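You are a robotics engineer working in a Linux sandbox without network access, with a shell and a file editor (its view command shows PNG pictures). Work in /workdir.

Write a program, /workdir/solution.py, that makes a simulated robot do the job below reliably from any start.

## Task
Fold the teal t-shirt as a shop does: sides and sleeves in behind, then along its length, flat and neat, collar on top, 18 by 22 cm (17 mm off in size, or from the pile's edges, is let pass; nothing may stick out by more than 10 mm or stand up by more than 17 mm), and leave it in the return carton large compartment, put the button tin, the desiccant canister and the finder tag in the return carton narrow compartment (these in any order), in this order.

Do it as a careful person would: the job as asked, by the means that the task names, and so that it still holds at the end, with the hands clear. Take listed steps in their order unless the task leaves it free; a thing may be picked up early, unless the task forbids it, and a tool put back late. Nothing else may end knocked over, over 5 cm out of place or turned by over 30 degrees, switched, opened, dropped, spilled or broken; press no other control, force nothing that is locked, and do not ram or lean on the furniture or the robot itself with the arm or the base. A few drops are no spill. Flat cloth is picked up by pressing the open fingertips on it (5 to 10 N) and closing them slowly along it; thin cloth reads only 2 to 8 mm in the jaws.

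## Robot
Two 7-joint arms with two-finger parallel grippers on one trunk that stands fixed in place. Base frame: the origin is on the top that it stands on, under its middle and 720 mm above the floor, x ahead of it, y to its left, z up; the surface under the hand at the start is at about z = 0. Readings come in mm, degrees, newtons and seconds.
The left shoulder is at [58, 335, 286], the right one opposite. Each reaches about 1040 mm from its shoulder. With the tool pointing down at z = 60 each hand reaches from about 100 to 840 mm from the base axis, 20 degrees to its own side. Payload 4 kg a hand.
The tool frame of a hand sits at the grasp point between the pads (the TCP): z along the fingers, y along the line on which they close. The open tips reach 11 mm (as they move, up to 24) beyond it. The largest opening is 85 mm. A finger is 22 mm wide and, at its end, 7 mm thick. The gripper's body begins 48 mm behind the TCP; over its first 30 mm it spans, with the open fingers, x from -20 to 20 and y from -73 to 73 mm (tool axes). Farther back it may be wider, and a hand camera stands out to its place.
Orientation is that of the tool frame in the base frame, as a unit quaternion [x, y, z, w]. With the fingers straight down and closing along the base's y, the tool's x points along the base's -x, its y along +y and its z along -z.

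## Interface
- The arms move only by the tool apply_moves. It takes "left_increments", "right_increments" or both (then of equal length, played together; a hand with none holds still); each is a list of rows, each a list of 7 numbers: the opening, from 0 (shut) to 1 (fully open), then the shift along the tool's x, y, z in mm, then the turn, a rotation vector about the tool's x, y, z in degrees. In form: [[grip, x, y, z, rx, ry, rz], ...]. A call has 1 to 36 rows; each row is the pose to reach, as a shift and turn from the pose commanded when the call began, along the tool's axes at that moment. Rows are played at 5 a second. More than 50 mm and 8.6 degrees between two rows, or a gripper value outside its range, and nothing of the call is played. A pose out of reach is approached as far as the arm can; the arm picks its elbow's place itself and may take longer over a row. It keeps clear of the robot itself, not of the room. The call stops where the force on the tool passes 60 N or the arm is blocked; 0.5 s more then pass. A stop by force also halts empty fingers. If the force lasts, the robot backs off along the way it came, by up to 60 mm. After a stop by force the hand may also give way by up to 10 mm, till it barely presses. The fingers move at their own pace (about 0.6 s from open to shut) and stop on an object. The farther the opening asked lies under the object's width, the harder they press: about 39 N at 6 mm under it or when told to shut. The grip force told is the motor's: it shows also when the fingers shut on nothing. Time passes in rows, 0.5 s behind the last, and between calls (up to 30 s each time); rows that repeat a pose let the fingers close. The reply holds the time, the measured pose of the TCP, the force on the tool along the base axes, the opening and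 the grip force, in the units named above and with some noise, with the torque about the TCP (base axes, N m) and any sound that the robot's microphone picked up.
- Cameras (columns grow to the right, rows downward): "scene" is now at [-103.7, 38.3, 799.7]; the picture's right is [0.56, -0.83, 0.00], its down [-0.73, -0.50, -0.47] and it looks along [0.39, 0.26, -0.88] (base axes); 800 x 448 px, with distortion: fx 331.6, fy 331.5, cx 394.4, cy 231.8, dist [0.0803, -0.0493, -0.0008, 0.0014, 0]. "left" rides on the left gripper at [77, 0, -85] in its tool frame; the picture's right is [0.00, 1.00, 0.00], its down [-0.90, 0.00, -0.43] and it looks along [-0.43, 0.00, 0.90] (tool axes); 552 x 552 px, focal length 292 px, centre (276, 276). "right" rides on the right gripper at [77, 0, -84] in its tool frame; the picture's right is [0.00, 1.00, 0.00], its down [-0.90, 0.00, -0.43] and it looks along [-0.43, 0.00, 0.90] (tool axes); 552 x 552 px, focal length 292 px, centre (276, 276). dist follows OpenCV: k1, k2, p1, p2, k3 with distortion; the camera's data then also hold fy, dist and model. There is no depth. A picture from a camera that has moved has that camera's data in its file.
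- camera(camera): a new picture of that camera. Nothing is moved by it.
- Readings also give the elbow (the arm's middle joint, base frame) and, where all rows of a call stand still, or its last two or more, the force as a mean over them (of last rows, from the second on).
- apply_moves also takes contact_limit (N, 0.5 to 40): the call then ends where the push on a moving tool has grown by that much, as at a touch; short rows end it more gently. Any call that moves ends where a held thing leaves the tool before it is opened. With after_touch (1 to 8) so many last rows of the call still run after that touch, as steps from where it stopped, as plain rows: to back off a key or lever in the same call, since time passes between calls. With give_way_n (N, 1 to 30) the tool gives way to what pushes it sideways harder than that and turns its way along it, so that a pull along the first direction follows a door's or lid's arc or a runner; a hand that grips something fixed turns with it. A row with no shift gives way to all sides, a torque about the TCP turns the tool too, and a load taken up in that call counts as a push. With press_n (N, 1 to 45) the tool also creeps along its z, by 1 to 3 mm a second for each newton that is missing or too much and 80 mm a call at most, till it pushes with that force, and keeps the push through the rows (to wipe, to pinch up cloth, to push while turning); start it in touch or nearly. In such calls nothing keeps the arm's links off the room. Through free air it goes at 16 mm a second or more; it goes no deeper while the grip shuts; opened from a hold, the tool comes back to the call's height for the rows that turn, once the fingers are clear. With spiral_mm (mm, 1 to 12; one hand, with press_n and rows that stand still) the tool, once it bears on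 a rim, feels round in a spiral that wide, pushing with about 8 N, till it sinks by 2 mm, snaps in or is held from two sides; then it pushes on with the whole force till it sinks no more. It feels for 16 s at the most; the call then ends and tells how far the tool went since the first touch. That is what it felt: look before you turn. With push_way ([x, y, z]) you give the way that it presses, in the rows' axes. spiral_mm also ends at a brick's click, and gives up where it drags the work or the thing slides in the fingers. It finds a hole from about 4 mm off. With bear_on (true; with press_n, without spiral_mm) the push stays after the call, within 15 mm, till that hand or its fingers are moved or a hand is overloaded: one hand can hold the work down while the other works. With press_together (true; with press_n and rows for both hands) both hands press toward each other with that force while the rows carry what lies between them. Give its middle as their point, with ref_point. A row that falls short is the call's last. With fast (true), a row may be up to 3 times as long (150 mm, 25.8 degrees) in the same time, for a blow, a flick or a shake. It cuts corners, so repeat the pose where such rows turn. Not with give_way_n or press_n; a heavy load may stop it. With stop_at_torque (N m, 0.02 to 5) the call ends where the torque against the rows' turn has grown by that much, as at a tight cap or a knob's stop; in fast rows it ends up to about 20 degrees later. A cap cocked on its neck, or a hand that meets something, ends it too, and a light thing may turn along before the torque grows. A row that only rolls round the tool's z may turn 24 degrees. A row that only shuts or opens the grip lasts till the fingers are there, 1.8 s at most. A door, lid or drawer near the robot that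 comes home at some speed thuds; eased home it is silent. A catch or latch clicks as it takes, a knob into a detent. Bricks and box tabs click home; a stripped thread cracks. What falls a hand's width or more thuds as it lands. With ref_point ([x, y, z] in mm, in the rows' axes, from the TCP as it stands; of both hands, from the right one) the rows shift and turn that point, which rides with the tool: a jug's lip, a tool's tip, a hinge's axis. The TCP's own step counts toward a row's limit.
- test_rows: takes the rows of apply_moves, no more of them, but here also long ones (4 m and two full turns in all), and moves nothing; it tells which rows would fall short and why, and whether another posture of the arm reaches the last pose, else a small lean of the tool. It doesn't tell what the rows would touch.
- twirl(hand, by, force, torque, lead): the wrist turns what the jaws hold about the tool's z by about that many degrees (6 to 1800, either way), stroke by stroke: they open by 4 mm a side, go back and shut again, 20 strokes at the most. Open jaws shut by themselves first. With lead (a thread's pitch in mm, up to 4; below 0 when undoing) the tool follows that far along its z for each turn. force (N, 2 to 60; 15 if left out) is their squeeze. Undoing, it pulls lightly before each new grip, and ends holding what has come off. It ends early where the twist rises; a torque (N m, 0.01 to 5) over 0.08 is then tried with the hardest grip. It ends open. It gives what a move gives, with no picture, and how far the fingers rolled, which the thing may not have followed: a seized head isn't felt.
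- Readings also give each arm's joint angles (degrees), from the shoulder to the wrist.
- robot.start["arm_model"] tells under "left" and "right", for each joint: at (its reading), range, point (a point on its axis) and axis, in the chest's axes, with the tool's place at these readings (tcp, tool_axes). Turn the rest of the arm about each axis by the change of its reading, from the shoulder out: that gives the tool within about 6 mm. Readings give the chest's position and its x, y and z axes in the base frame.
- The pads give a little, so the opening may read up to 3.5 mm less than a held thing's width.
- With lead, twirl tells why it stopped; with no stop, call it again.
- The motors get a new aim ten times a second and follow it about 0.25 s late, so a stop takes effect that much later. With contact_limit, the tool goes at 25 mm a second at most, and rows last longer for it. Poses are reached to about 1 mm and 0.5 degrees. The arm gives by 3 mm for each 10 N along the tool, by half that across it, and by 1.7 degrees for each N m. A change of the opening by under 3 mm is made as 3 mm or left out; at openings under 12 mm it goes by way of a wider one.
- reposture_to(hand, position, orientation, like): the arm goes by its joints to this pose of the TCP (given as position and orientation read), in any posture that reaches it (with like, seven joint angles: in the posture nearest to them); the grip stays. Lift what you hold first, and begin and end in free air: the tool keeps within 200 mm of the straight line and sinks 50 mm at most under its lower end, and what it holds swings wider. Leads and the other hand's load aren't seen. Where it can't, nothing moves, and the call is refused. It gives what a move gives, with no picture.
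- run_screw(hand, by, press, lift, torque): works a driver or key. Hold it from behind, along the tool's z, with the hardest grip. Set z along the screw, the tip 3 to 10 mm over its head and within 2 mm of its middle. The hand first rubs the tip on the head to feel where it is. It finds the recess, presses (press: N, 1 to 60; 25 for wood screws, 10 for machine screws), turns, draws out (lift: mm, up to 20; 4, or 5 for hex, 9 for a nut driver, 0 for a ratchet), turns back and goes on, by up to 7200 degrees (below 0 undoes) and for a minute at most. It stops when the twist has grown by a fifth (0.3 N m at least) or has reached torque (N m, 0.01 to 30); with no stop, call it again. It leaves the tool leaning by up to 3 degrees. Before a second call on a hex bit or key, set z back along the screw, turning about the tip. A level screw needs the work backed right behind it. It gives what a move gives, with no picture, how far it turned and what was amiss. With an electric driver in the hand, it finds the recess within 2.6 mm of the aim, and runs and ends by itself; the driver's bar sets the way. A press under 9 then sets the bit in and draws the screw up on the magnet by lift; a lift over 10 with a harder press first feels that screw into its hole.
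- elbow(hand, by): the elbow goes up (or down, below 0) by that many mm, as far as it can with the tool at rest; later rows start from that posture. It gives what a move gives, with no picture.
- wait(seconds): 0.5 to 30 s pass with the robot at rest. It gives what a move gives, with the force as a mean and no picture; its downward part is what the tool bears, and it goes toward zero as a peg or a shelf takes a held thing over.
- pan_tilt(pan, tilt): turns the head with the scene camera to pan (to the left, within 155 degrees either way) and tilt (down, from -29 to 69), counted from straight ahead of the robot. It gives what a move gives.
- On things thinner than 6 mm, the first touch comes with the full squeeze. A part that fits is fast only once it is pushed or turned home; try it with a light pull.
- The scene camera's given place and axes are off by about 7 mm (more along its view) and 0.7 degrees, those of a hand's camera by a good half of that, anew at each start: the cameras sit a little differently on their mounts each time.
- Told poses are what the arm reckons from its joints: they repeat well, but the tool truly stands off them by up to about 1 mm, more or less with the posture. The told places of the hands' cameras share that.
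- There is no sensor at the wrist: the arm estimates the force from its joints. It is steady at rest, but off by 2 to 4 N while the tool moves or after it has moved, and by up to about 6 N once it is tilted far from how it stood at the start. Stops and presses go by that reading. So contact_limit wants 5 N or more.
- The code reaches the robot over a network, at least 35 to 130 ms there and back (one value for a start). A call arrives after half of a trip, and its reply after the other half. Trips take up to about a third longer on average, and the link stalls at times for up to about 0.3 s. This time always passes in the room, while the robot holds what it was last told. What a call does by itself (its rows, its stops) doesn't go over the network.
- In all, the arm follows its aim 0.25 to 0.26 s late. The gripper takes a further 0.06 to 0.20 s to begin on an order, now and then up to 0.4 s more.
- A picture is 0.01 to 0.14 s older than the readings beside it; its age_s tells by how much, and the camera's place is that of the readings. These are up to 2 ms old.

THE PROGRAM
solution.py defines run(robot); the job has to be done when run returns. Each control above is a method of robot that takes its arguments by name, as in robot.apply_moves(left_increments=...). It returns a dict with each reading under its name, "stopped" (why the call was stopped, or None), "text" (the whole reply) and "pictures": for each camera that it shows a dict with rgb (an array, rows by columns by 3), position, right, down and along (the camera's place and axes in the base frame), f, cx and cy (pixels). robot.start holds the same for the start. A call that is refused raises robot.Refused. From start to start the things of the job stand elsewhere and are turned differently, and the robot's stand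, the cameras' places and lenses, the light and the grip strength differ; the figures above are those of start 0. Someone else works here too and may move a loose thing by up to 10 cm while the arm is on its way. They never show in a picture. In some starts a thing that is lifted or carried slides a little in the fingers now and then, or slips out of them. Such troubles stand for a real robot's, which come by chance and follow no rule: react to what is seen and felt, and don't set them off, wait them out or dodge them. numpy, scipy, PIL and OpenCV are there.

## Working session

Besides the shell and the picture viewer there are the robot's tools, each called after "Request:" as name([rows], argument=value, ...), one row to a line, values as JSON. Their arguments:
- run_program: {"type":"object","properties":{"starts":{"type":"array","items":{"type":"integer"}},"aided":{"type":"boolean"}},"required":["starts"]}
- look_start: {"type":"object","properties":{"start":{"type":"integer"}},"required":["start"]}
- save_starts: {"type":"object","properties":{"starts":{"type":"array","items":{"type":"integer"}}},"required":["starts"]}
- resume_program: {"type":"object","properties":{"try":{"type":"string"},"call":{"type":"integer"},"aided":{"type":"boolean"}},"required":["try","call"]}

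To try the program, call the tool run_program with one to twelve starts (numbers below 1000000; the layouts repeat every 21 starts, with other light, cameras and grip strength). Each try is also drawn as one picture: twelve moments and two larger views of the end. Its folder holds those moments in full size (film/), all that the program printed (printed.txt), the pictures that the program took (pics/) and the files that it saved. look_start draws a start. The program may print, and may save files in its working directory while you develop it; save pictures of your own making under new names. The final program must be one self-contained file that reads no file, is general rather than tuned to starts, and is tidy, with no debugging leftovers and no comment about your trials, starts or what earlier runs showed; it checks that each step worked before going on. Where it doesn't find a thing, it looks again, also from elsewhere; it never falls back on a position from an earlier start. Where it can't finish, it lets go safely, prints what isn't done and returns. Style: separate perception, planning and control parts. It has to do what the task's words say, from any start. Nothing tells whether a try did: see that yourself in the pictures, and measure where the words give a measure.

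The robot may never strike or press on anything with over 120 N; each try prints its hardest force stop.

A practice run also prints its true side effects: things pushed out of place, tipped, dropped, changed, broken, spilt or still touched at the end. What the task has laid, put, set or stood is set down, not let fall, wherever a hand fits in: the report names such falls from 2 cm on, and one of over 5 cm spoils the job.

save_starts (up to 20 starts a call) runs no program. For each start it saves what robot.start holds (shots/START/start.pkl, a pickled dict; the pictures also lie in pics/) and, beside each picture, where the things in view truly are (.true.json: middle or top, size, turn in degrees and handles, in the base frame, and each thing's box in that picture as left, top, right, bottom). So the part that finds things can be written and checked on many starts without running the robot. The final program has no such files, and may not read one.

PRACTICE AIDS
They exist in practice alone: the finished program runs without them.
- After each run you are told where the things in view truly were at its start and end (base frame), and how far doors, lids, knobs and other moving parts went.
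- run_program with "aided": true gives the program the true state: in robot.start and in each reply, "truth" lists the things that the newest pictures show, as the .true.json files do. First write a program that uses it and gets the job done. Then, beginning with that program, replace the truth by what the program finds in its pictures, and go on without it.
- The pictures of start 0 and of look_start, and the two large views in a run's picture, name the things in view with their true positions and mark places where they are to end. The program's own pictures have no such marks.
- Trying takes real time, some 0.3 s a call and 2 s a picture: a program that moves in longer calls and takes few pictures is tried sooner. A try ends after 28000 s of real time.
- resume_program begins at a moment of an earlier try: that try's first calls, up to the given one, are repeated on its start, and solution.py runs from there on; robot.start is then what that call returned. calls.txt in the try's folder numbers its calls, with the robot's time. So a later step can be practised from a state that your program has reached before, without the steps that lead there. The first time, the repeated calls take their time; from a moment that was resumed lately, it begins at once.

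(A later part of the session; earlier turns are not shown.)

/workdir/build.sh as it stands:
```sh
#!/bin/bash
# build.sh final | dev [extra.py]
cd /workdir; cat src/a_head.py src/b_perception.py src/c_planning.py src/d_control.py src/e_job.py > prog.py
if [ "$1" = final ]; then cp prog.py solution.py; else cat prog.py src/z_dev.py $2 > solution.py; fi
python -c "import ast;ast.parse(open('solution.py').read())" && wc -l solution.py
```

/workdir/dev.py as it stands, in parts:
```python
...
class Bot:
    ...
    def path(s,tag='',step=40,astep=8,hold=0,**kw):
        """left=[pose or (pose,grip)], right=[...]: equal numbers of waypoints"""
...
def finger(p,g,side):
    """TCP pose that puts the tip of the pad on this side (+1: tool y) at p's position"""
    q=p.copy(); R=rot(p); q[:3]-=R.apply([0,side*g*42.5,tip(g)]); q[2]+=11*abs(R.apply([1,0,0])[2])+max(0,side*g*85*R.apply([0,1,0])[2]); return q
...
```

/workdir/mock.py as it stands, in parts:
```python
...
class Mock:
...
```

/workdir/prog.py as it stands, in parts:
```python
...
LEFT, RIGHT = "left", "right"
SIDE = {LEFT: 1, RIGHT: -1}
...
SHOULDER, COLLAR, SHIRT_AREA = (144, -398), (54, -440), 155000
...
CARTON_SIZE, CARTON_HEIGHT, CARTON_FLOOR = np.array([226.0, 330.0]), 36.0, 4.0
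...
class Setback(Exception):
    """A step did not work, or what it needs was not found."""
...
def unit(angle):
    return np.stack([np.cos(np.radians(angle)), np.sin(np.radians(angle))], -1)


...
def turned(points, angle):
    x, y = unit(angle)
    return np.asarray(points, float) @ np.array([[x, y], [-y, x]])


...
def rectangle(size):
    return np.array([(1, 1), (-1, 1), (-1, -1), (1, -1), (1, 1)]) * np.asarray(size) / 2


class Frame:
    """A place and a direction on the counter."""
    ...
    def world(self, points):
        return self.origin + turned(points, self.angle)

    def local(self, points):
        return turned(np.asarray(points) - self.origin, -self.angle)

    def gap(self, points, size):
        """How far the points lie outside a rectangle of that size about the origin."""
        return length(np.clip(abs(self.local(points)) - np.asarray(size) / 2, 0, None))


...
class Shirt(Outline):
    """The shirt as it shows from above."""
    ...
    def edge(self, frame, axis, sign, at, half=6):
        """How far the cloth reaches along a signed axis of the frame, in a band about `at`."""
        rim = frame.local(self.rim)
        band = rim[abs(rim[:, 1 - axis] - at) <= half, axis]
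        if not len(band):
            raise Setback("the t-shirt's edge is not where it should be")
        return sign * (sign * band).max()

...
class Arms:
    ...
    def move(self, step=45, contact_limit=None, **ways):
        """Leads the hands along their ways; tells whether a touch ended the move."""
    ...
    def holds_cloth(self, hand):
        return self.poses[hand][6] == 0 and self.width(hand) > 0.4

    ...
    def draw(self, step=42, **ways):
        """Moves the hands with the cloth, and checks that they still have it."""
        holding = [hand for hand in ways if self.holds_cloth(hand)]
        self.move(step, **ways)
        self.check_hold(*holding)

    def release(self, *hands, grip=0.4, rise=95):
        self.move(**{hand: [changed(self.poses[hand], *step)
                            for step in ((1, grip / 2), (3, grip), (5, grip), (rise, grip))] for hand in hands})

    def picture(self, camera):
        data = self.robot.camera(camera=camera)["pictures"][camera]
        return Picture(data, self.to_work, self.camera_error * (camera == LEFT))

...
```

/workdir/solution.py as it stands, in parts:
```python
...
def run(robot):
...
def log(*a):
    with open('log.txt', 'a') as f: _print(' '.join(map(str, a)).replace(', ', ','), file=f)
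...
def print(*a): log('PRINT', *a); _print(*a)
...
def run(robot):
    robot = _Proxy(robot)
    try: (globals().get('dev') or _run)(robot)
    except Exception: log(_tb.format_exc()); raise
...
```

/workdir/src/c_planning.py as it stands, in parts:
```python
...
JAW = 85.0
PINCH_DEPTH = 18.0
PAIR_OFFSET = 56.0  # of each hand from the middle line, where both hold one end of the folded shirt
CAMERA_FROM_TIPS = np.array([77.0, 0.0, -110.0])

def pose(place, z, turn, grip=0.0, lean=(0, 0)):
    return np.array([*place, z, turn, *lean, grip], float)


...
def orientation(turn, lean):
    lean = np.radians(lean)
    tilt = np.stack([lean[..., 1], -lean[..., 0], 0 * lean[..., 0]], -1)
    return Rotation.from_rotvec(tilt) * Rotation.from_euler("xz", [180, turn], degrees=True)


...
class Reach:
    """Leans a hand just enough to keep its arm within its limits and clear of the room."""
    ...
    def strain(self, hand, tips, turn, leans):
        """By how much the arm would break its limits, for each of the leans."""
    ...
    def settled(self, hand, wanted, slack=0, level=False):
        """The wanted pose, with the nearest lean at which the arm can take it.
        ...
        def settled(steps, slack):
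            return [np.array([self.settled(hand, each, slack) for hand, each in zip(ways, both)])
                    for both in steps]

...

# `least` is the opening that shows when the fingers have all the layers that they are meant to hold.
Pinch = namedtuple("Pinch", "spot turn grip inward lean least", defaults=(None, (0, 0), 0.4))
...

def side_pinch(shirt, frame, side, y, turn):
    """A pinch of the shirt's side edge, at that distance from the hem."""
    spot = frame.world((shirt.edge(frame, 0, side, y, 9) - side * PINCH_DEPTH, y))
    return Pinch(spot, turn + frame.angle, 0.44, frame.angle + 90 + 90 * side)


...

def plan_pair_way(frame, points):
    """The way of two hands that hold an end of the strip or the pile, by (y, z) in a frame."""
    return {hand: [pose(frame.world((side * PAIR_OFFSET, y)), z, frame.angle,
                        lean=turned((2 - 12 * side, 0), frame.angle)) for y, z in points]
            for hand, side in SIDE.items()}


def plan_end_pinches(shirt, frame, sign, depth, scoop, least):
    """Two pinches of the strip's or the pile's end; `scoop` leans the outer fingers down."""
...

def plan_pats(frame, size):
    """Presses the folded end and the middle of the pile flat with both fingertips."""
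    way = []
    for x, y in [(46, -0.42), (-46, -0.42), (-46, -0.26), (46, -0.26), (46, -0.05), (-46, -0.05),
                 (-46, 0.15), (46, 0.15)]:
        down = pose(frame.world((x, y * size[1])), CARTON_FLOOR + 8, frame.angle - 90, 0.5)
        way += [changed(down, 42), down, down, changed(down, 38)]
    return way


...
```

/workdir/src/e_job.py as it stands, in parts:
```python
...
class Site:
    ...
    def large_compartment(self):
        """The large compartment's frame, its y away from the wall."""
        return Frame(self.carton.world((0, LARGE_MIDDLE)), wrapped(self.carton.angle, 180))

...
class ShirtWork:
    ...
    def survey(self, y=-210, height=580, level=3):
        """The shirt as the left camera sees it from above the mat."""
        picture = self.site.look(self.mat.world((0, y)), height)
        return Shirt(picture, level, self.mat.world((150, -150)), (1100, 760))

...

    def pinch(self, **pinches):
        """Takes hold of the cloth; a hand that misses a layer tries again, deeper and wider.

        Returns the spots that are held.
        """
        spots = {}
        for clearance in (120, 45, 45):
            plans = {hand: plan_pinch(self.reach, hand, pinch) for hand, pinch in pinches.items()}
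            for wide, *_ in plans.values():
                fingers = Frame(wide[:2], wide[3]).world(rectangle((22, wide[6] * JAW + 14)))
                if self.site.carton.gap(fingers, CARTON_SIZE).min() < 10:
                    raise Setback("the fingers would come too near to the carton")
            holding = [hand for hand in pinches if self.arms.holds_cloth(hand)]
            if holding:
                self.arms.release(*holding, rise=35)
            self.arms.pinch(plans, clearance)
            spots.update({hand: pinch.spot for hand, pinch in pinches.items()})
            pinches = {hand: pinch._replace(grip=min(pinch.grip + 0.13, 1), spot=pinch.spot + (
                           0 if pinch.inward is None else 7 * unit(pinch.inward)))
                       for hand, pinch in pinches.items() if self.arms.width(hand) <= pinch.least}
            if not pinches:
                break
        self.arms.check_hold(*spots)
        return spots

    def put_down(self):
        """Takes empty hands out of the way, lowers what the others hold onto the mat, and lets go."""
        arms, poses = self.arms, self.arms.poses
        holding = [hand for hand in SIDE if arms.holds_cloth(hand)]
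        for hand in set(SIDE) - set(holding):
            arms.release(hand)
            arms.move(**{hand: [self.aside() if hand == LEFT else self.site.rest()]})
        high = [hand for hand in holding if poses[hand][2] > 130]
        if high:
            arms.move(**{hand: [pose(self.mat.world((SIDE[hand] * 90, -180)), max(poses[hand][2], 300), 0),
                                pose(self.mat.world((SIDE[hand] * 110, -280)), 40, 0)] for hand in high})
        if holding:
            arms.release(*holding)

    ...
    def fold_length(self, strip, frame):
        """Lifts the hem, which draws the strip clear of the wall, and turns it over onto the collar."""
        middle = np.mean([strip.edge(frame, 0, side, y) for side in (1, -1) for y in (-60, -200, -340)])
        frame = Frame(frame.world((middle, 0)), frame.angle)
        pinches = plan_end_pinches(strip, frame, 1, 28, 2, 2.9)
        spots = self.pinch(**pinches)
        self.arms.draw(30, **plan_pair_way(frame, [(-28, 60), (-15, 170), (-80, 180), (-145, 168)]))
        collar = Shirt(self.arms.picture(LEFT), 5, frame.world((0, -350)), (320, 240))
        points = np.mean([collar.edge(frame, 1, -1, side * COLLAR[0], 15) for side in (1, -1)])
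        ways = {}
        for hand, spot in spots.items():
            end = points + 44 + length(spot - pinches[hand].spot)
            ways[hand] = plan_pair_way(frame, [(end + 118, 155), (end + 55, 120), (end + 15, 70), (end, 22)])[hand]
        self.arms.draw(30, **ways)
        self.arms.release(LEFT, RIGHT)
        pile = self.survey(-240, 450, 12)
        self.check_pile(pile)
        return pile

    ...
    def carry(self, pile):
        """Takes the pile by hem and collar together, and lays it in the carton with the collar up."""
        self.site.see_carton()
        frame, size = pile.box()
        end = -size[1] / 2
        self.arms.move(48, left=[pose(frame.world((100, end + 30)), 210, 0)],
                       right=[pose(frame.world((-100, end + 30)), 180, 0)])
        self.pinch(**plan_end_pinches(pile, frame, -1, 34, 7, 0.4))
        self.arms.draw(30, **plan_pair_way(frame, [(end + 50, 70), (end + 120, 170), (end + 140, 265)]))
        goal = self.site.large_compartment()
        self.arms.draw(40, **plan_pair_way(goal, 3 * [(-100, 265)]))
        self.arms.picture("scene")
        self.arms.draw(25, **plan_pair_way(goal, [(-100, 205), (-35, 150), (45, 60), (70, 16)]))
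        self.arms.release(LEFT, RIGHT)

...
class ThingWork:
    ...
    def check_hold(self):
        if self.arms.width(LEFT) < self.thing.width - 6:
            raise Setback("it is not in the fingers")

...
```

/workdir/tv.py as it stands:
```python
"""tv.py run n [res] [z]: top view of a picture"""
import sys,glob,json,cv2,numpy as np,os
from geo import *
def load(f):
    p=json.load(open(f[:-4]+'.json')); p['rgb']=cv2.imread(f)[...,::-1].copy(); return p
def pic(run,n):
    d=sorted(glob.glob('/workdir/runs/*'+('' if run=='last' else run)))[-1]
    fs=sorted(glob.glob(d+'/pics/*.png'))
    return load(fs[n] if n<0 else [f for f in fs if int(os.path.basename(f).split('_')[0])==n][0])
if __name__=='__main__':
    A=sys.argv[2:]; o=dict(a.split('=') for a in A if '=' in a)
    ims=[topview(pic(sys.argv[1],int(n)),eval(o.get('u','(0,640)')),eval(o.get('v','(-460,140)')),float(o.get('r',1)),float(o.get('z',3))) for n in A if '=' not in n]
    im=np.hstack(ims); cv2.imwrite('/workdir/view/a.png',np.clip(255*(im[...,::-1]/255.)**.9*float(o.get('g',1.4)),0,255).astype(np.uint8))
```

```bash
cd /workdir && cat runs/030_start15/log.txt | cut -c1-220 | sed -n 7,40p; ls runs/030_start15/pics; sed -n '/^5[0-9] /p;/^6[0-6] /p' runs/028_start7/joints.txt; rm -f view/a.png; python - <<'E'
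import cv2,glob,numpy as np
f=sorted(glob.glob('runs/030_start15/pics/*scene.png'))[-1]
a=cv2.imread(f); l=sorted(glob.glob('runs/030_start15/pics/*left.png'))
b=cv2.resize(cv2.imread(l[-2]),(448,448))
cv2.imwrite('view/a.png',np.clip(np.hstack([a,b])*1.4,0,255).astype(np.uint8))
E
```

```text
[5 16 t=171.2] pinch<fold_length 5 L[364,43,8] t-0 l[-27,0] w47.9 F[2,0,6] | R[251,39,5] t1 l[14,-2] w47.3 F[0,-1,1] 
[6 36 t=173.5] pinch<fold_length 6 L[364,19,7] t0 l[-27,0] w3.6 F[1,1,4] | R[252,16,5] t1 l[14,-2] w6.7 F[0,0,3] 
[7 74 t=177.5] draw<fold_length 13 L[365,-100,169] t0 l[-10,0] w3.6 F[0,-2,-1] | R[252,-102,169] t0 l[14,0] w6.7 F[0,0,-1] 
     [8] left k [[282,-105,191],[333,-101,183],[245,-204,17],[368,-188,22]] neck [315,-290,2] top 191.0 open 0.28
[9 101 t=180.2] draw<fold_length 10 L[365,-263,23] t0 l[-10,0] w3.6 F[2,-1,0] | R[252,-265,21] t0 l[9,0] w7.3 F[0,0,0] 
[10 118 t=182.8] release<fold_length 5 L[366,-264,117] t0 l[-10,0] w33.6 F[1,0,0] | R[253,-264,117] t0 l[9,0] w33.9 F[0,-1,-2] 
[11 122 t=185.8] look<survey 12 L[304,-141,329] t-91 l[0,-10] w0.0 F[1,-2,0] | R[56,-318,200] t39 l[0,0] w33.9 F[1,0,0] 
     [12] left k [[284,-298,4],[334,-293,4],[245,-206,14],[368,-189,20]] neck [317,-289,2] top 34.0 open 0.25
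PRINT pile 183x219 rag 5
[13 126 t=188.6] look<see_carton 9 L[686,39,358] t-91 l[0,-10] w0.0 F[1,-2,0] | R[57,-318,200] t39 l[0,0] w33.9 F[1,0,0] 
     [14] left k [[284,-298,4],[334,-293,4],[245,-206,14],[368,-189,20]] neck [317,-289,2] top 34.0 open 0.25
[15 132 t=192.6] carry<dev 12 L[413,-271,211] t-1 l[0,0] w0.0 F[2,-1,0] | R[212,-275,180] t-1 l[0,0] w0.0 F[1,0,0] 
[16 138 t=194.8] pinch<carry 4 L[369,-292,126] t1 l[-10,7] w53.5 F[3,2,0] | R[256,-296,121] t1 l[6,0] w53.5 F[-2,-2,-2] 
[17 145 t=196.4] pinch<carry 5 L[369,-293,7] t1 l[-10,7] w53.5 F[2,1,1] | R[257,-293,6] t1 l[6,1] w55.2 F[-2,-1,10] 
[18 170 t=198.4] pinch<carry 6 L[368,-268,7] t1 l[-10,7] w4.5 F[4,-1,7] | R[258,-269,7] t0 l[6,0] w4.5 F[0,-3,13] 
[19 202 t=202.2] draw<carry 12 L[366,-163,266] t1 l[-10,0] w4.5 F[1,-2,1] | R[254,-164,265] t1 l[14,0] w4.5 F[1,0,-1] 
[20 228 t=205.3] draw<carry 12 L[741,-150,266] t0 l[-10,0] w4.5 F[1,-1,0] | R[629,-151,264] t-1 l[30,6] w4.5 F[0,-1,0] 
     [21] scene k [[643,-165,269],[714,-170,277],[530,-141,23],[608,-239,33]] neck [507,-247,2] top 291.0 open 0.25
[22 274 t=210.0] draw<carry 15 L[741,20,17] t0 l[-10,0] w4.5 F[1,-2,-1] | R[628,20,17] t-1 l[30,6] w4.5 F[0,0,0] 
[23 290 t=212.4] release<carry 5 L[742,21,112] t0 l[-10,0] w34.4 F[2,-1,-1] | R[629,20,111] t-1 l[30,6] w34.4 F[-1,-1,0] 
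[24 297 t=217.4] look<flatten 15 L[686,7,299] t-90 l[0,-10] w0.0 F[1,-1,0] | R[57,-318,200] t39 l[0,0] w34.4 F[0,1,0] 
     [25] left k [[657,46,24],[714,33,28],[534,-141,23],[619,-231,26]] neck [515,-248,2] top 66.0 open 0.38
[26 344 t=225.3] flatten<dev 36 L[587,-90,14] t-120 l[0,0] w42.3 F[2,0,1] | R[57,-318,200] t39 l[0,0] w34.4 F[0,1,0] 
[27 369 t=228.7] flatten<dev 14 L[636,-98,121] t-120 l[0,0] w42.3 F[1,0,-1] | R[57,-318,200] t39 l[0,0] w34.4 F[0,0,0] 
[28 372 t=230.4] look<flatten 5 L[686,7,300] t-91 l[0,-10] w0.0 F[1,-2,-2] | R[57,-318,200] t39 l[0,0] w34.4 F[0,1,0] 
     [29] left k [[666,42,18],[717,24,25],[535,-135,15],[643,-182,57]] neck [511,-243,2] top 58.0 open 0.37
PRINT pile 197x364 rag 25
Traceback (most recent call last):
  File "solution.py",line 1167,in run
    try: (globals().get('dev') or _run)(robot)
         ~~~~~~~~~~~~~~~~~~~~~~~~~~~~~~^^^^^^^
  File "solution.py",line 1187,in dev
    w.carry(w.fold_length(strip,Frame((305,46),0.8))); w.flatten()
                                                          ~~~~~~~~~^^
098_left.json
098_left.png
101_left.json
101_left.png
107_left.json
107_left.png
112_left.json
112_left.png
114_left.json
114_left.png
123_scene.json
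123_scene.png
128_left.json
128_left.png
133_left.json
133_left.png
50 pinch Lq[56,34,-18,137,17,19,-43]e[237,-38,637] Rq[92,43,19,139,43,23,15]e[9,-67,592]
51 pinch Lq[56,34,-18,137,17,19,-43]e[237,-38,637] Rq[89,42,17,135,42,27,19]e[19,-84,596]
52 draw Lq[39,38,-32,137,12,16,-34]e[309,-64,619] Rq[23,32,-16,137,27,22,73]e[16,-365,641]
53 draw Lq[39,38,-32,137,12,16,-34]e[309,-64,619] Rq[23,32,-16,137,27,22,73]e[16,-365,641]
54 release Lq[25,23,-48,132,1,38,-28]e[338,41,674] Rq[12,17,-28,131,13,44,86]e[-93,-345,689]
55 release Lq[25,23,-48,132,1,38,-28]e[338,41,674] Rq[12,17,-28,131,13,44,86]e[-93,-345,689]
56 look Lq[-1,-11,-33,83,-9,97,10]e[218,255,698] Rq[13,0,-24,123,0,57,48]e[-196,-279,707]
58 pinch Lq[-4,7,-25,125,6,55,20]e[318,162,704] Rq[14,29,-46,130,-38,28,109]e[-21,-385,655]
59 release Lq[-6,-2,-23,113,2,75,27]e[267,205,706] Rq[14,29,-46,130,-39,28,109]e[-21,-385,655]
60 put_down Lq[-31,1,4,91,0,88,-12]e[284,194,707] Rq[14,29,-46,130,-39,28,109]e[-21,-385,655]
61 release Lq[-31,1,4,91,0,88,-11]e[285,194,707] Rq[8,13,-48,122,-38,49,100]e[-121,-337,696]
62 put_down Lq[-31,1,4,91,0,88,-11]e[283,194,707] Rq[4,0,-33,124,0,56,50]e[-196,-279,707]
63 look Lq[-2,-12,-34,83,-9,97,10]e[216,257,697] Rq[4,0,-33,124,0,56,49]e[-197,-280,707]
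65 pinch Lq[-4,-4,-27,116,-2,69,22]e[255,217,705] Rq[22,40,-34,80,23,64,58]e[53,-385,611]
66 release Lq[-4,-8,-24,101,-3,88,24]e[235,234,702] Rq[22,40,-34,81,23,64,57]e[52,-385,611]
```

View /workdir/view/a.png

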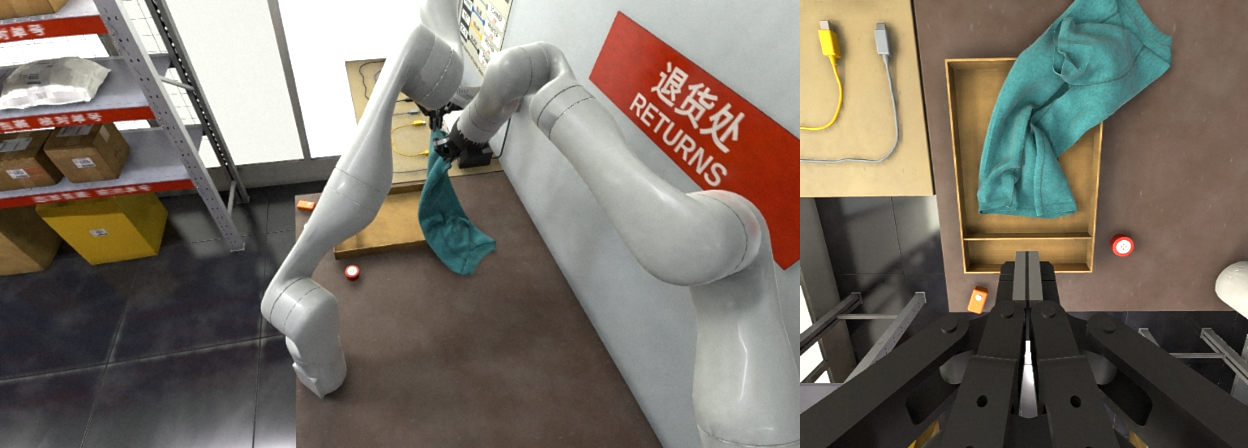

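```bash
cd /workdir && cat piles.py; rm -f view/a.png; python piles.py 028 only=1,4,15,18,19 r=1.0 k=2; grep -n "def carry" -A22 runs/028_start15/solution.py; grep -h "carry" runs/028_start15/log.txt | cut -c1-170
```

```text
"""piles.py batch [only=]: strip, pile on the mat, in the carton before and after patting"""
import sys,re,glob,cv2,numpy as np
from geo import *
from tv import load
from seq import pics
o=dict(a.split('=') for a in sys.argv[2:] if '=' in a); res=float(o.get('r',1.0)); R=[]
for d in sorted(glob.glob(f'runs/{sys.argv[1]}_*'),key=lambda d:int(d.split('start')[-1])):
    s=d.split('start')[-1]
    if 'only' in o and s not in o['only'].split(','): continue
    L,P=pics(d); T={}
    c=re.search(r'carton \[\s*(\S+)\s+(\S+?)\s*\]',' '.join(l for l in L if l.startswith('SITE'))); cu=float(c[1]) if c else 684
    mu=min(305,cu-113-203)
    for i,f in P:
        pv=' '.join(l for l in L[max(i-14,0):i] if l.startswith('[')); nx=' '.join(L[i+1:i+6]); last=pv[pv.rfind('look<'):][:60]
        if 'survey' in last and 'fold_length' in nx: key,uv,z=0,(mu,-270),10
        elif 'survey' in last and 'fold_length' in pv: key,uv,z=1,(mu,-280),15
        elif 'flatten' in last or 'inspect' in last: key,uv,z=(2 if 'carry' in pv else 3),(cu,-50),22
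        else: continue
        ur,vr=(uv[0]-130,uv[0]+130),(uv[1]-150,uv[1]+150)
        im=topview(load(f),ur,vr,res,z,grid=False)[...,::-1].astype(float); im=np.clip(im*135/np.median(im[...,1][im[...,1]>0]),0,255).astype(np.uint8).copy()
        m=re.search(r'k (\S+)',L[i])
        if m:
            for j,k in enumerate(eval(m.group(1))): cv2.circle(im,(int((k[0]-ur[0])/res),int((vr[1]-k[1])/res)),3,(0,0,255) if j<2 else (255,255,255),1)
        cv2.putText(im,f"{s}:{L[i].split()[0]} "+(re.search(r'top \S+',L[i])[0] if m else ''),(3,14),0,.5,(0,255,255)); T[key]=im
    if T: z=0*list(T.values())[0]; R.append(np.hstack([T.get(k,z) for k in eval(o.get('c','range(4)'))]))
k=int(o.get('k',2))
while len(R)%k: R.append(0*R[0])
cv2.imwrite('view/a.png',np.vstack([np.hstack(R[i:i+k]) for i in range(0,len(R),k)]))
987:    def carry(self, pile):
988-        """Takes the pile by its folded end and lays it in the carton, turning the collar up."""
989-        self.site.see_carton()
990-        box = pile.box()[0]
991-        end = Frame(box.world((0, np.mean([pile.edge(box, 1, 1, x) for x in (-54, 54)]))), box.angle)
992-        self.arms.move(48, left=[pose(end.world((100, 0)), 210, 0)], right=[pose(end.world((-100, 0)), 180, 0)])
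993-        self.pinch(**{hand: Pinch(way[0][:2], end.angle, 0.55, end.angle - 90, way[0][4:6], 6)
994-                      for hand, way in plan_pile_way(end, [(-20, 0)]).items()})
995-        self.arms.draw(35, **plan_pile_way(end, [(-45, 70), (-110, 170), (-120, 280)]))
996-        goal = self.site.large_compartment()
997-        self.arms.draw(40, **plan_pile_way(goal, 3 * [(97, 280)]))
998-        self.arms.draw(30, **plan_pile_way(goal, [(97, 222), (22, 150), (-63, 50), (-88, 14)]))
999-        self.arms.release(LEFT, RIGHT)
1000-
1001-    def flatten(self):
1002-        """Pats the pile flat in the carton, and checks it."""
1003-        goal = self.site.large_compartment()
1004-        frame, size = Shirt(self.site.look(goal.origin, 420), 20, goal.origin, (500, 500)).box()
1005-        self.arms.move(48, left=plan_pats(frame, size) + [pose(frame.origin, 120, frame.angle - 90, 0.5)])
1006-        pile = Shirt(self.site.look(goal.origin, 420), 20, goal.origin, (500, 500))
1007-        self.check_pile(pile)
1008-        if (abs(goal.local(pile.rim)) > LARGE_SIZE / 2 + 3).any():
1009-            raise Setback("the pile does not lie within the compartment")
[85 1229 t=188.2] carry<dev 12 L[409,-180,209] t-1 l[0,0] w0.0 F[0,0,0] | R[210,-179,181] t-0 l[0,0] w0.0 F[-1,-1,-1] 
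[86 1232 t=189.6] pinch<carry 4 L[363,-177,121] t-0 l[-8,0] w46.5 F[2,-1,0] | R[254,-176,123] t-0 l[12,0] w46.8 F[0,-1,-1] 
[87 1245 t=191.2] pinch<carry 5 L[362,-180,7] t-0 l[-8,-1] w48.4 F[2,-3,12] | R[256,-176,8] t-0 l[12,0] w47.6 F[0,-3,11] 
[88 1284 t=193.0] pinch<carry 6 L[362,-202,8] t0 l[-9,-1] w6.7 F[-2,1,19] | R[258,-196,9] t0 l[13,0] w8.4 F[-1,2,12] 
[89 1345 t=195.8] draw<carry 11 L[363,-300,280] t0 l[-8,0] w5.9 F[1,-1,0] | R[254,-299,282] t-0 l[12,0] w3.1 F[0,0,-1] 
[90 1407 t=199.7] draw<carry 16 L[738,48,277] t0 l[-8,0] w6.4 F[1,-2,0] | R[630,47,281] t-5 l[39,11] w3.1 F[1,-1,-2] 
[91 1453 t=202.9] draw<carry 13 L[738,-137,15] t0 l[-8,0] w6.4 F[-1,0,6] | R[632,-136,17] t-1 l[21,6] w3.1 F[0,0,1] 
[92 1475 t=205.7] release<carry 6 L[738,-138,106] t0 l[-8,0] w34.4 F[1,-2,0] | R[631,-137,109] t-1 l[24,6] w34.4 F[0,-2,1] 
```

View /workdir/view/a.png

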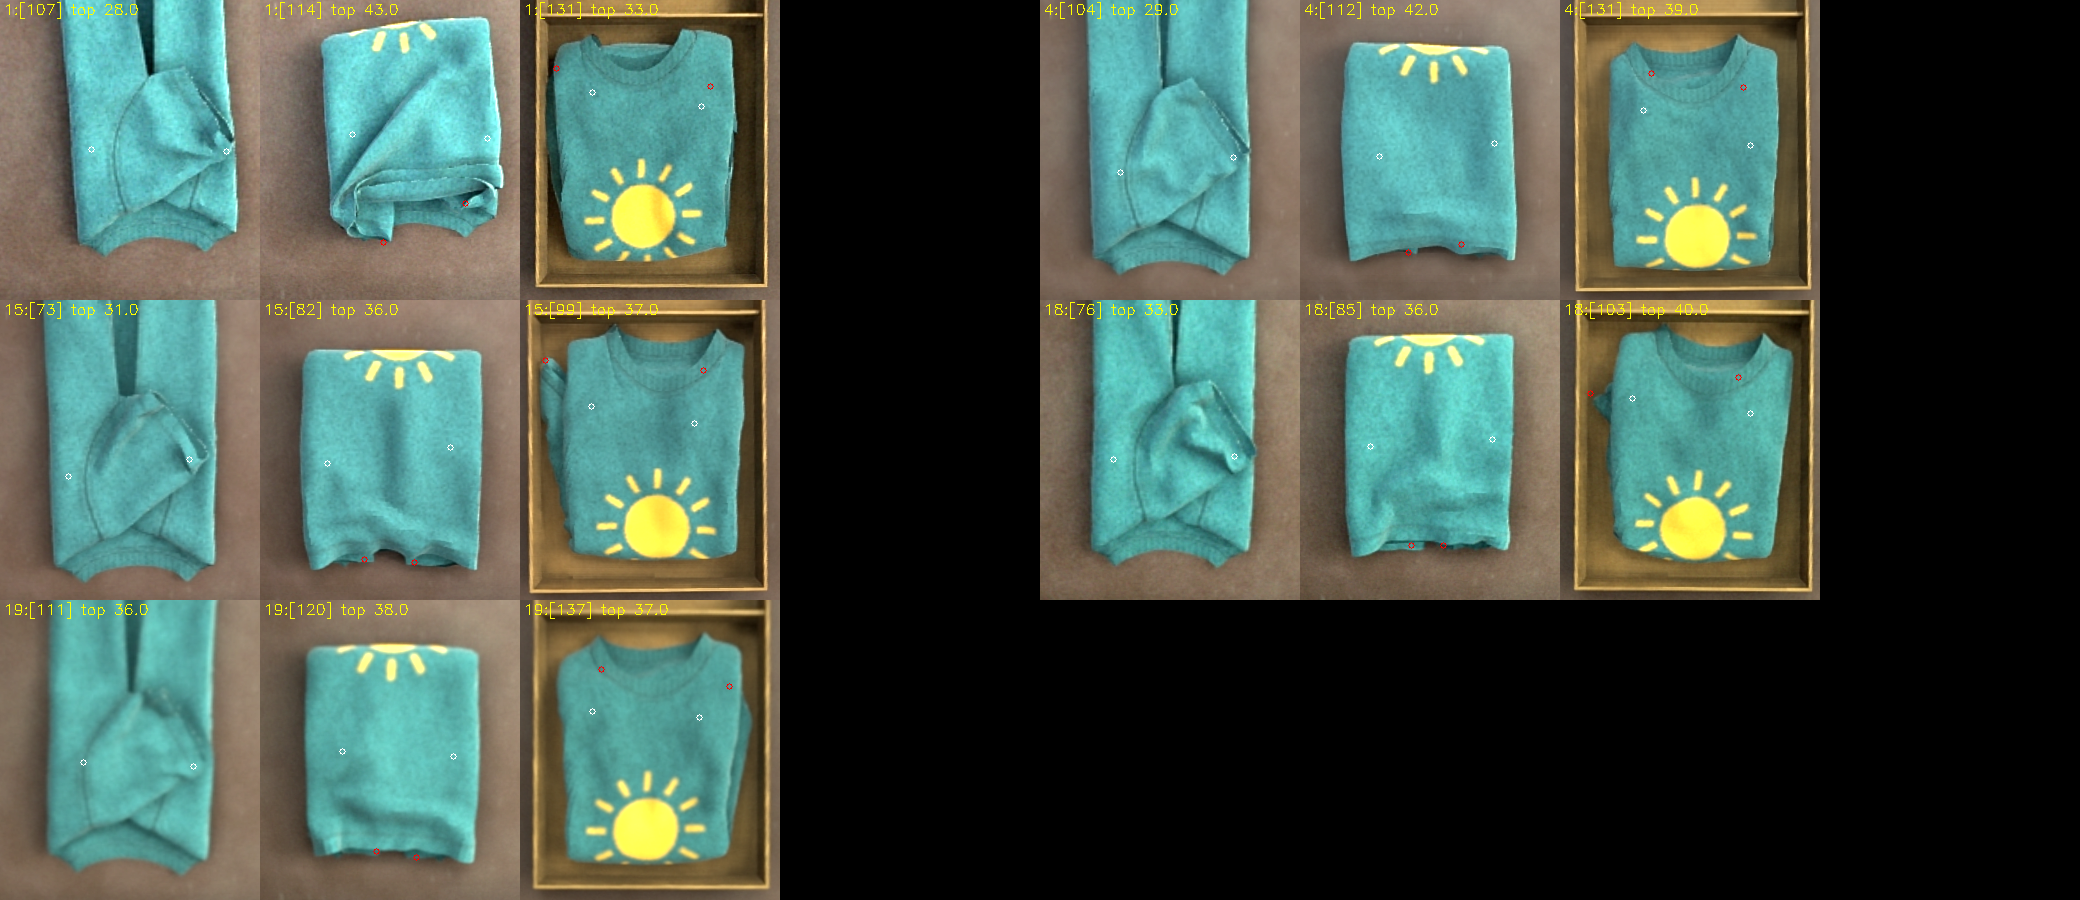

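```bash
cd /workdir && python - <<'E'
import re
p='src/c_planning.py'; s=open(p).read()
a=s.index('# `least` is the opening'); b=s.index('def side_pinch')
s=s[:a]+'''# `thickness` is that of the layers under the inner finger.
Pinch = namedtuple("Pinch", "spot turn grip inward lean thickness", defaults=(None, (0, 0), 0))


def plan_pinch(reach, hand, pinch):
    """The poses of fingers that stand on the cloth and close on a spot, from open to shut.

    With `inward`, the heading from the cloth's edge into it, the inner finger stays on the spot
    while the outer one sweeps the edge up against it. On thick cloth the hand leans over as it
    shuts, to keep the outer finger on the counter.
    """
    def touching(opening):
        half, inward = opening * JAW / 2, 0 if pinch.inward is None else unit(pinch.inward)
        leaning = lean + inward * min(np.degrees(pinch.thickness / (2 * half + 3)), 22)
        x, y, _ = orientation(pinch.turn, leaning).as_matrix().T
        pad = np.sign((y[:2] * inward).sum())
        outer_raised = np.clip(-pad * half * y[2], 0, 2)
        return pose(pinch.spot - pad * half * y[:2], 11 * abs(x[2]) + half * abs(y[2]) - outer_raised,
                    pinch.turn, opening, leaning)

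    lean = np.array(pinch.lean, float)
    for opening in (0, pinch.grip):
        wanted = touching(opening)
        lean += reach.settled(hand, wanted, level=True)[4:6] - wanted[4:6]
    return [touching(opening) for opening in np.linspace(pinch.grip, 0, int(11 * pinch.grip) + 1)]


'''+s[b:]
a=s.index('def plan_pair_way'); b=s.index('def plan_pats')
s=s[:a]+'''def plan_pair_way(frame, holds, points):
    """The way of two hands that keep their holds (x, turn, lean) in a frame, by its (y, z)."""
    return {hand: [pose(frame.world((x, y)), z, frame.angle + turn, lean=turned((lean, 0), frame.angle))
                   for y, z in points] for hand, (x, turn, lean) in holds.items()}


def plan_hem_pinches(strip, frame):
    """Two pinches of the strip's hem, each on a side that is folded in."""
    return {hand: Pinch(frame.world((x, strip.edge(frame, 1, 1, x) - HEM_DEPTH)), frame.angle + turn, 0.56,
                        frame.angle - 90, turned((lean, 0), frame.angle), 2.5)
            for hand, (x, turn, lean) in HEM_HOLDS.items()}


def plan_corner_pinches(pile, frame, y):
    """Two pinches of the pile's sides, each round the folds of both its halves."""
    pinches = {}
    for hand, side in SIDE.items():
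        x = pile.edge(frame, 0, side, y, 11) - side * SIDE_DEPTH
        inward = frame.angle + 90 + PHI * side
        pinches[hand] = Pinch(frame.world((x, y)), inward - 90 * side, 0.62, inward, (0, 0), 5.5)
    return pinches


'''+s[b:]
s=s.replace('''PAIR_OFFSET = 56.0  # of each hand from the middle line, where both hold one end of the folded shirt
''','''HEM_DEPTH, SIDE_DEPTH, PHI = 28.0, 32.0, 90
HEM_HOLDS = {LEFT: (56, 0, -10), RIGHT: (-56, 0, 14)}
''')
open(p,'w').write(s)
p='src/e_job.py'; s=open(p).read()
a=s.index('    def pinch(self, **pinches)'); b=s.index('    def put_down')
s=s[:a]+'''    def pinch(self, **pinches):
        """Takes hold of the cloth; a hand that comes up empty tries again, deeper and wider."""
        hands = list(pinches)
        for clearance in (120, 45, 45):
            plans = {hand: plan_pinch(self.reach, hand, pinch) for hand, pinch in pinches.items()}
            for wide, *_ in plans.values():
                fingers = Frame(wide[:2], wide[3]).world(rectangle((22, wide[6] * JAW + 14)))
                if self.site.carton.gap(fingers, CARTON_SIZE).min() < 10:
                    raise Setback("the fingers would come too near to the carton")
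            self.arms.pinch(plans, clearance)
            pinches = {hand: pinch._replace(grip=min(pinch.grip + 0.13, 1), spot=pinch.spot + (
                           0 if pinch.inward is None else 7 * unit(pinch.inward)))
                       for hand, pinch in pinches.items() if not self.arms.holds_cloth(hand)}
            if not pinches:
                break
        self.arms.check_hold(*hands)

'''+s[b:]
a=s.index('        pinches = plan_end_pinches(strip'); b=s.index('        self.arms.release(LEFT, RIGHT)\n        pile = self.survey(-240')
s=s[:a]+'''        self.pinch(**plan_hem_pinches(strip, frame))
        self.arms.draw(30, **plan_pair_way(frame, HEM_HOLDS, [(-28, 60), (-15, 170), (-80, 180), (-145, 168)]))
        collar = Shirt(self.arms.picture(LEFT), 5, frame.world((0, -350)), (320, 240))
        end = np.mean([collar.edge(frame, 1, -1, side * COLLAR[0], 15) for side in (1, -1)]) + HEM_DEPTH + 16
        self.arms.draw(30, **plan_pair_way(frame, HEM_HOLDS,
                                           [(end + 118, 155), (end + 55, 120), (end + 15, 70), (end, 22)]))
'''+s[b:]
a=s.index('        end = -size[1] / 2\n'); b=s.index('    def flatten')
s=s[:a]+'''        y = -size[1] / 2 + 38
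        pinches = plan_corner_pinches(pile, frame, y)
        holds = {hand: (frame.local(pinch.spot)[0], pinch.turn - frame.angle, -22 * SIDE[hand])
                 for hand, pinch in pinches.items()}
        self.arms.move(48, **{hand: [pose(frame.world((110 * side, y)), 200, pinches[hand].turn)]
                              for hand, side in SIDE.items()})
        self.pinch(**pinches)
        self.arms.draw(30, **plan_pair_way(frame, holds, [(y + 15, 70)]))
        self.arms.picture("scene")
        self.arms.draw(30, **plan_pair_way(frame, holds, [(y + 85, 170), (y + 105, 265)]))
        goal = self.site.large_compartment()
        self.arms.draw(40, **plan_pair_way(goal, holds, 3 * [(-100, 265)]))
        self.arms.picture("scene")
        self.arms.draw(25, **plan_pair_way(goal, holds, [(-100, 205), (-35, 150), (45, 60), (70, 16)]))
        self.arms.release(LEFT, RIGHT)

'''+s[b:]
open(p,'w').write(s)
E
./build.sh dev x2.py; cat mock.py | head -60
```

```text
1189 solution.py
import numpy as np, truthlib as T, inspect, time, os, sys
from scipy.spatial.transform import Rotation as R
from tv import load
class Refused(Exception): pass
class Mock:
    Refused=Refused
    def __init__(s,i,pics): s.start=T.start(i); s.r=dict(s.start); s.pics=pics; s.t=0; s.w=2.0
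    def apply_moves(s,contact_limit=None,**k):
        r=dict(s.r); ns={len(v) for v in k.values()}; assert len(ns)==1 and 1<=max(ns)<=36
        for key,rows in k.items():
            h=key.split('_')[0]; a=np.array(rows); prev=np.zeros(7); assert np.isfinite(a).all()
            for x in a:
                assert np.linalg.norm(x[1:4]-prev[1:4])<=50,(h,x,prev); assert np.degrees((R.from_rotvec(prev[4:],degrees=True).inv()*R.from_rotvec(x[4:],degrees=True)).magnitude())<=8.6; prev=x
            Q=R.from_quat(r[h+'_orientation']); r[h+'_position']=(np.array(r[h+'_position'])+Q.apply(a[-1,1:4])).tolist(); r[h+'_orientation']=(Q*R.from_rotvec(a[-1,4:],degrees=True)).as_quat().tolist()
            r[h+'_width']=max(a[-1,0]*85,s.w)
        s.t+=max(ns)*.2+.7; r['time']=round(s.t,1); r['stopped']=None; r['text']=''; r['truth']=[]; s.r=r; return r
    def pan_tilt(s,**k): return s.r
    def camera(s,camera):
        if camera=='scene': return s.start
        return {'pictures':{camera:load(s.pics.pop(0))}}
if __name__=='__main__':
    import solution as S
    if os.path.exists('log.txt'): os.remove('log.txt')
    import glob
    from seq import pics
    def G(b,st):
        L,P=pics(f'runs/{b}_start{st}'); return {int(L[i].split()[0][1:-1]):f for i,f in P if 'left' in f}
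    A,B=G('027',11),G('027',13); K=sorted(A); print(K,sorted(B))
    m=Mock(11,[A[k] for k in K if k<=27]+[A[38],A[38],A[38],A[38],A[38],B[71],B[78],B[86],B[95]]+[A[k] for k in K if k>67]+[A[K[-1]]]*30)
    orig=S.Reach.settled
    def st(self,hand,w,slack=0,level=False):
        p=orig(self,hand,w,slack,level); e=self.strain(hand,p[:3],p[3],p[None,4:6])[0]
        if e>max(slack,2): S.log('   STRAIN',hand,np.round(p),round(e))
        return p
    S.Reach.settled=st
    S.ThingWork.check_hold=lambda *a:None
    t=time.time(); S.run(m); print(time.time()-t)
```

```bash
cd /workdir && sed -i 's/Pinch(frame.world((x, y)), inward - 90 \* side, 0.62/Pinch(frame.world((x, y)), frame.angle - 90 * side, 0.62/' src/c_planning.py && ./build.sh dev x2.py && cat > mock2.py <<'E'
import solution as S, glob, os, numpy as np, sys
from mock import Mock
if os.path.exists('log.txt'): os.remove('log.txt')
l=sorted(glob.glob('runs/030_start15/pics/*left.png'))
m=Mock(15,[x for x in l[1:5]]+[sorted(glob.glob('runs/028_start15/pics/*left.png'))[-1]]*5)
orig=S.Reach.settled
def st(self,hand,w,slack=0,level=False):
    p=orig(self,hand,w,slack,level); e=self.strain(hand,p[:3],p[3],p[None,4:6])[0]
    if e>max(slack,2): S.log('   STRAIN',hand,np.round(p),round(e))
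    return p
S.Reach.settled=st
try: S.run(m)
except Exception as e: print(repr(e))
E
python mock2.py; cut -c1-170 log.txt | grep -v "^  *\[" | sed -n 3,32p
```

```text
1189 solution.py
pile 183x219 rag 5
pile 204x233 rag 11
[1 0 t=0.0] aim_head<dev pan_tilt L[622,82,294] t135 l[0,0] w85.1 F[0,0,0] | R[295,-233,288] t135 l[0,0] w85.1 F[0,0,0] 
[2 0 t=6.5] look<survey 29 L[304,-112,458] t-90 l[0,-10] w2.0 F[0,0,0] | R[57,-318,200] t39 l[0,0] w85.0 F[0,0,0] 
   NOTE 
[4 0 t=10.0] pinch<fold_length 14 L[365,40,130] t4 l[-21,19] w47.6 F[0,0,0] | R[251,37,128] t-2 l[12,19] w47.6 F[0,0,0] 
   NOTE 
[5 0 t=11.7] pinch<fold_length 5 L[365,40,10] t4 l[-21,19] w47.6 F[0,0,0] | R[251,37,8] t-2 l[12,19] w47.6 F[0,0,0] 
   NOTE 
[6 0 t=13.8] pinch<fold_length 7 L[364,18,4] t0 l[-21,0] w2.0 F[0,0,0] | R[252,15,2] t0 l[12,0] w2.0 F[0,0,0] 
   NOTE 
[7 0 t=16.9] draw<fold_length 12 L[364,-101,168] t0 l[-10,0] w2.0 F[0,0,0] | R[252,-102,168] t0 l[14,0] w2.0 F[0,0,0] 
   NOTE 
[9 0 t=19.6] draw<fold_length 10 L[365,-264,22] t0 l[-10,0] w2.0 F[0,0,0] | R[253,-265,22] t0 l[9,0] w2.0 F[0,0,0] 
   NOTE 
[10 0 t=21.3] release<fold_length 5 L[365,-264,117] t0 l[-10,0] w34.0 F[0,0,0] | R[253,-265,117] t0 l[9,0] w34.0 F[0,0,0] 
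   NOTE 
[11 0 t=24.4] look<survey 12 L[304,-142,328] t-90 l[0,-10] w2.0 F[0,0,0] | R[57,-318,200] t39 l[0,0] w34.0 F[0,0,0] 
   NOTE 
PRINT pile 183x219 rag 5
[13 0 t=26.9] look<see_carton 9 L[686,39,358] t-90 l[0,-10] w2.0 F[0,0,0] | R[57,-318,200] t39 l[0,0] w34.0 F[0,0,0] 
   NOTE 
[15 1 t=29.6] carry<dev 10 L[422,-264,200] t-89 l[0,0] w2.0 F[0,0,0] | R[202,-267,200] t91 l[0,0] w2.0 F[0,0,0] 
   NOTE 
[16 1 t=31.1] pinch<carry 4 L[395,-264,123] t-89 l[-6,0] w52.7 F[0,0,0] | R[231,-266,125] t91 l[-16,0] w52.7 F[0,0,0] 
   NOTE 
[17 1 t=32.8] pinch<carry 5 L[395,-264,3] t-89 l[-6,0] w52.7 F[0,0,0] | R[231,-266,5] t91 l[-16,0] w52.7 F[0,0,0] 
   NOTE 
[18 1 t=34.7] pinch<carry 6 L[369,-265,0] t-89 l[-22,0] w2.0 F[0,0,0] | R[256,-266,0] t91 l[0,0] w2.0 F[0,0,0] 
   NOTE 
[19 1 t=36.0] draw<carry 3 L[369,-250,70] t-89 l[-22,0] w2.0 F[0,0,0] | R[256,-251,70] t90 l[15,-6] w2.0 F[0,0,0] 
   NOTE 
```

```bash
cd /workdir && python - <<'E'
p='src/c_planning.py'; s=open(p).read()
a=s.index('    def touching(opening):'); b=s.index('def side_pinch')
s=s[:a]+'''    def touching(opening, thickness=0):
        half, inward = opening * JAW / 2, 0 if pinch.inward is None else unit(pinch.inward)
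        leaning = lean + inward * min(np.degrees(thickness / (2 * half + 3)), 22)
        x, y, _ = orientation(pinch.turn, leaning).as_matrix().T
        pad = np.sign((y[:2] * inward).sum())
        outer_raised = np.clip(-pad * half * y[2], 0, 2)
        return pose(pinch.spot - pad * half * y[:2], 11 * abs(x[2]) + half * abs(y[2]) - outer_raised,
                    pinch.turn, opening, leaning)

    lean = np.array(pinch.lean, float)
    for opening in (0, pinch.grip):
        lean = reach.settled(hand, touching(opening), level=True)[4:6]
    return [touching(opening, pinch.thickness) for opening in np.linspace(pinch.grip, 0, int(11 * pinch.grip) + 1)]


'''+s[b:]
s=s.replace("turned((lean, 0), frame.angle), 2.5)","turned((lean, -2), frame.angle))")
a=s.index('def plan_corner_pinches'); b=s.index('def plan_pats')
s=s[:a]+'''def plan_corner_pinches(pile, frame, y):
    """Two pinches of the pile's open end, each on the side folds of both its halves."""
    return {hand: Pinch(frame.world((pile.edge(frame, 0, side, y, 20) - side * 18, y)), frame.angle, 0.72,
                        frame.angle + 90, turned((-3 * side, 0), frame.angle), 6)
            for hand, side in SIDE.items()}


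'''+s[b:]
s=s.replace("HEM_DEPTH, SIDE_DEPTH, PHI = 28.0, 32.0, 90","HEM_DEPTH = 28.0")
open(p,'w').write(s)
p='src/e_job.py'; s=open(p).read()
s=s.replace("y = -size[1] / 2 + 38","y = -size[1] / 2 + 44").replace("pinch.turn - frame.angle, -22 * SIDE[hand])","0, -4 * SIDE[hand])")
open(p,'w').write(s)
E
./build.sh dev x2.py; python mock2.py; cut -c1-170 log.txt | grep -v "^  *\[\|NOTE" | sed -n 5,24p
```

```text
1185 solution.py
pile 183x219 rag 5
pile 204x233 rag 11
[4 0 t=9.8] pinch<fold_length 13 L[364,42,125] t0 l[-27,0] w47.6 F[0,0,0] | R[252,39,123] t1 l[14,-2] w47.6 F[0,0,0] 
[5 0 t=11.5] pinch<fold_length 5 L[364,42,5] t0 l[-27,0] w47.6 F[0,0,0] | R[252,39,3] t1 l[14,-2] w47.6 F[0,0,0] 
[6 0 t=13.4] pinch<fold_length 6 L[364,18,5] t0 l[-27,0] w2.0 F[0,0,0] | R[252,15,3] t1 l[14,-2] w2.0 F[0,0,0] 
[7 0 t=16.7] draw<fold_length 13 L[364,-101,168] t0 l[-10,0] w2.0 F[0,0,0] | R[252,-102,168] t0 l[14,0] w2.0 F[0,0,0] 
[9 0 t=19.4] draw<fold_length 10 L[365,-264,22] t0 l[-10,0] w2.0 F[0,0,0] | R[253,-265,22] t0 l[9,0] w2.0 F[0,0,0] 
[10 0 t=21.1] release<fold_length 5 L[365,-264,117] t0 l[-10,0] w34.0 F[0,0,0] | R[253,-265,117] t0 l[9,0] w34.0 F[0,0,0] 
[11 0 t=24.2] look<survey 12 L[304,-142,328] t-90 l[0,-10] w2.0 F[0,0,0] | R[57,-318,200] t39 l[0,0] w34.0 F[0,0,0] 
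PRINT pile 183x219 rag 5
[13 0 t=26.7] look<see_carton 9 L[686,39,358] t-90 l[0,-10] w2.0 F[0,0,0] | R[57,-318,200] t39 l[0,0] w34.0 F[0,0,0] 
[15 1 t=29.8] carry<dev 12 L[422,-258,200] t1 l[0,0] w2.0 F[0,0,0] | R[202,-261,200] t1 l[0,0] w2.0 F[0,0,0] 
[16 1 t=31.3] pinch<carry 4 L[384,-289,123] t1 l[-3,5] w61.199999999999996 F[0,0,0] | R[243,-291,123] t1 l[3,5] w61.199999999999996 F[0,0,0] 
[17 1 t=33.0] pinch<carry 5 L[384,-289,3] t1 l[-3,5] w61.199999999999996 F[0,0,0] | R[243,-291,3] t1 l[3,5] w61.199999999999996 F[0,0,0] 
[18 1 t=35.1] pinch<carry 7 L[383,-258,1] t1 l[-3,15] w2.0 F[0,0,0] | R[242,-260,1] t0 l[3,15] w2.0 F[0,0,0] 
[19 1 t=36.4] draw<carry 3 L[383,-243,70] t1 l[-4,0] w2.0 F[0,0,0] | R[242,-245,70] t1 l[4,0] w2.0 F[0,0,0] 
[21 1 t=38.9] draw<carry 9 L[382,-153,265] t1 l[-4,0] w2.0 F[0,0,0] | R[241,-155,265] t1 l[4,0] w2.0 F[0,0,0] 
[22 1 t=42.0] draw<carry 12 L[756,-150,265] t0 l[-4,0] w2.0 F[0,0,0] | R[615,-150,265] t-3 l[27,12] w2.0 F[0,0,0] 
[24 1 t=45.7] draw<carry 15 L[756,20,16] t0 l[-4,0] w2.0 F[0,0,0] | R[615,20,16] t-3 l[24,12] w2.0 F[0,0,0] 
[25 1 t=47.6] release<carry 6 L[756,20,111] t0 l[-4,0] w34.0 F[0,0,0] | R[615,20,111] t-3 l[27,12] w34.0 F[0,0,0] 
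[26 1 t=51.1] look<flatten 14 L[685,7,298] t-90 l[0,-10] w2.0 F[0,0,0] | R[57,-318,200] t39 l[0,0] w34.0 F[0,0,0] 
[28 1 t=59.0] flatten<dev 36 L[635,-5,12] t-91 l[0,0] w42.5 F[0,0,0] | R[57,-318,200] t39 l[0,0] w34.0 F[0,0,0] 
```

Request:
resume_program(try="028_start15", call=73, aided=true)

```text
start 15: the program crashed; ended at 199 s after 20 calls; force stops 0; side effects: shirt is still touched; picture: runs/031_start15/film.png
truly, at the start (base frame, mm): return carton large compartment top [518.0, 451.0, 4.0], turned -135.0 degrees; teal t-shirt middle [155.0, 125.0, 26.0], its own corners (two of the hem, then the upper outer ends) [[150.0, 107.0, 1.0], [206.0, 144.0, 1.0], [240.0, 168.0, 5.0], [85.0, 55.0, 1.0]], the middle of its top edge [270.0, 131.0, 1.0], 24% lying open; button tin middle [289.0, 440.0, 10.0], turned 89.0 degrees; return carton narrow compartment top [402.0, 567.0, 4.0], turned -135.0 degrees; desiccant canister middle [331.0, 630.0, 17.0], turned -127.0 degrees; finder tag middle [399.0, 709.0, 11.0], turned -155.0 degrees; return carton middle [496.0, 473.0, 18.0], turned -135.0 degrees
truly, at the end (base frame, mm): return carton large compartment top [518.0, 451.0, 4.0], turned -135.0 degrees; teal t-shirt middle [357.0, 87.0, 12.0], its own corners (two of the hem, then the upper outer ends) [[404.0, -8.0, 7.0], [452.0, 31.0, 11.0], [326.0, 24.0, 13.0], [403.0, 122.0, 19.0]], the middle of its top edge [437.0, 17.0, 6.0], 25% lying open; button tin middle [289.0, 440.0, 10.0], turned 89.0 degrees; return carton narrow compartment top [402.0, 567.0, 4.0], turned -135.0 degrees; desiccant canister middle [331.0, 630.0, 17.0], turned -127.0 degrees; finder tag middle [399.0, 709.0, 11.0], turned -155.0 degrees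; return carton middle [496.0, 473.0, 18.0], turned -135.0 degrees
pile 182x223 rag 7
Traceback (most recent call last):
  File "solution.py", line 1165, in run
    try: (globals().get('dev') or _run)(robot)
         ~~~~~~~~~~~~~~~~~~~~~~~~~~~~~~^^^^^^^
  File "solution.py", line 1185, in dev
    w.carry(w.fold_length(strip, Frame((305, 46), 0.8))); w.flatten()
    ~~~~~~~^^^^^^^^^^^^^^^^^^^^^^^^^^^^^^^^^^^^^^^^^^^^^
  File "solution.py", line 1013, in carry
    self.pinch(**pinches)
    ~~~~~~~~~~^^^^^^^^^^^
  File "solution.py", line 843, in pinch
    self.arms.pinch(plans, clearance)
    ~~~~~~~~~~~~~~~^^^^^^^^^^^^^^^^^^
  File "solution.py", line 695, in pinch
    self.move(**{hand: plan[1:] for hand, plan in plans.items()})
    ~~~~~~~~~^^^^^^^^^^^^^^^^^^^^^^^^^^^^^^^^^^^^^^^^^^^^^^^^^^^^
  File "solution.py", line 651, in move
    raise Setback(stopped)
<run_path>.Setback: stopped in row 6 (right hand): the arm was blocked (upper arm on something outside); the commanded pose is now the measured one
```

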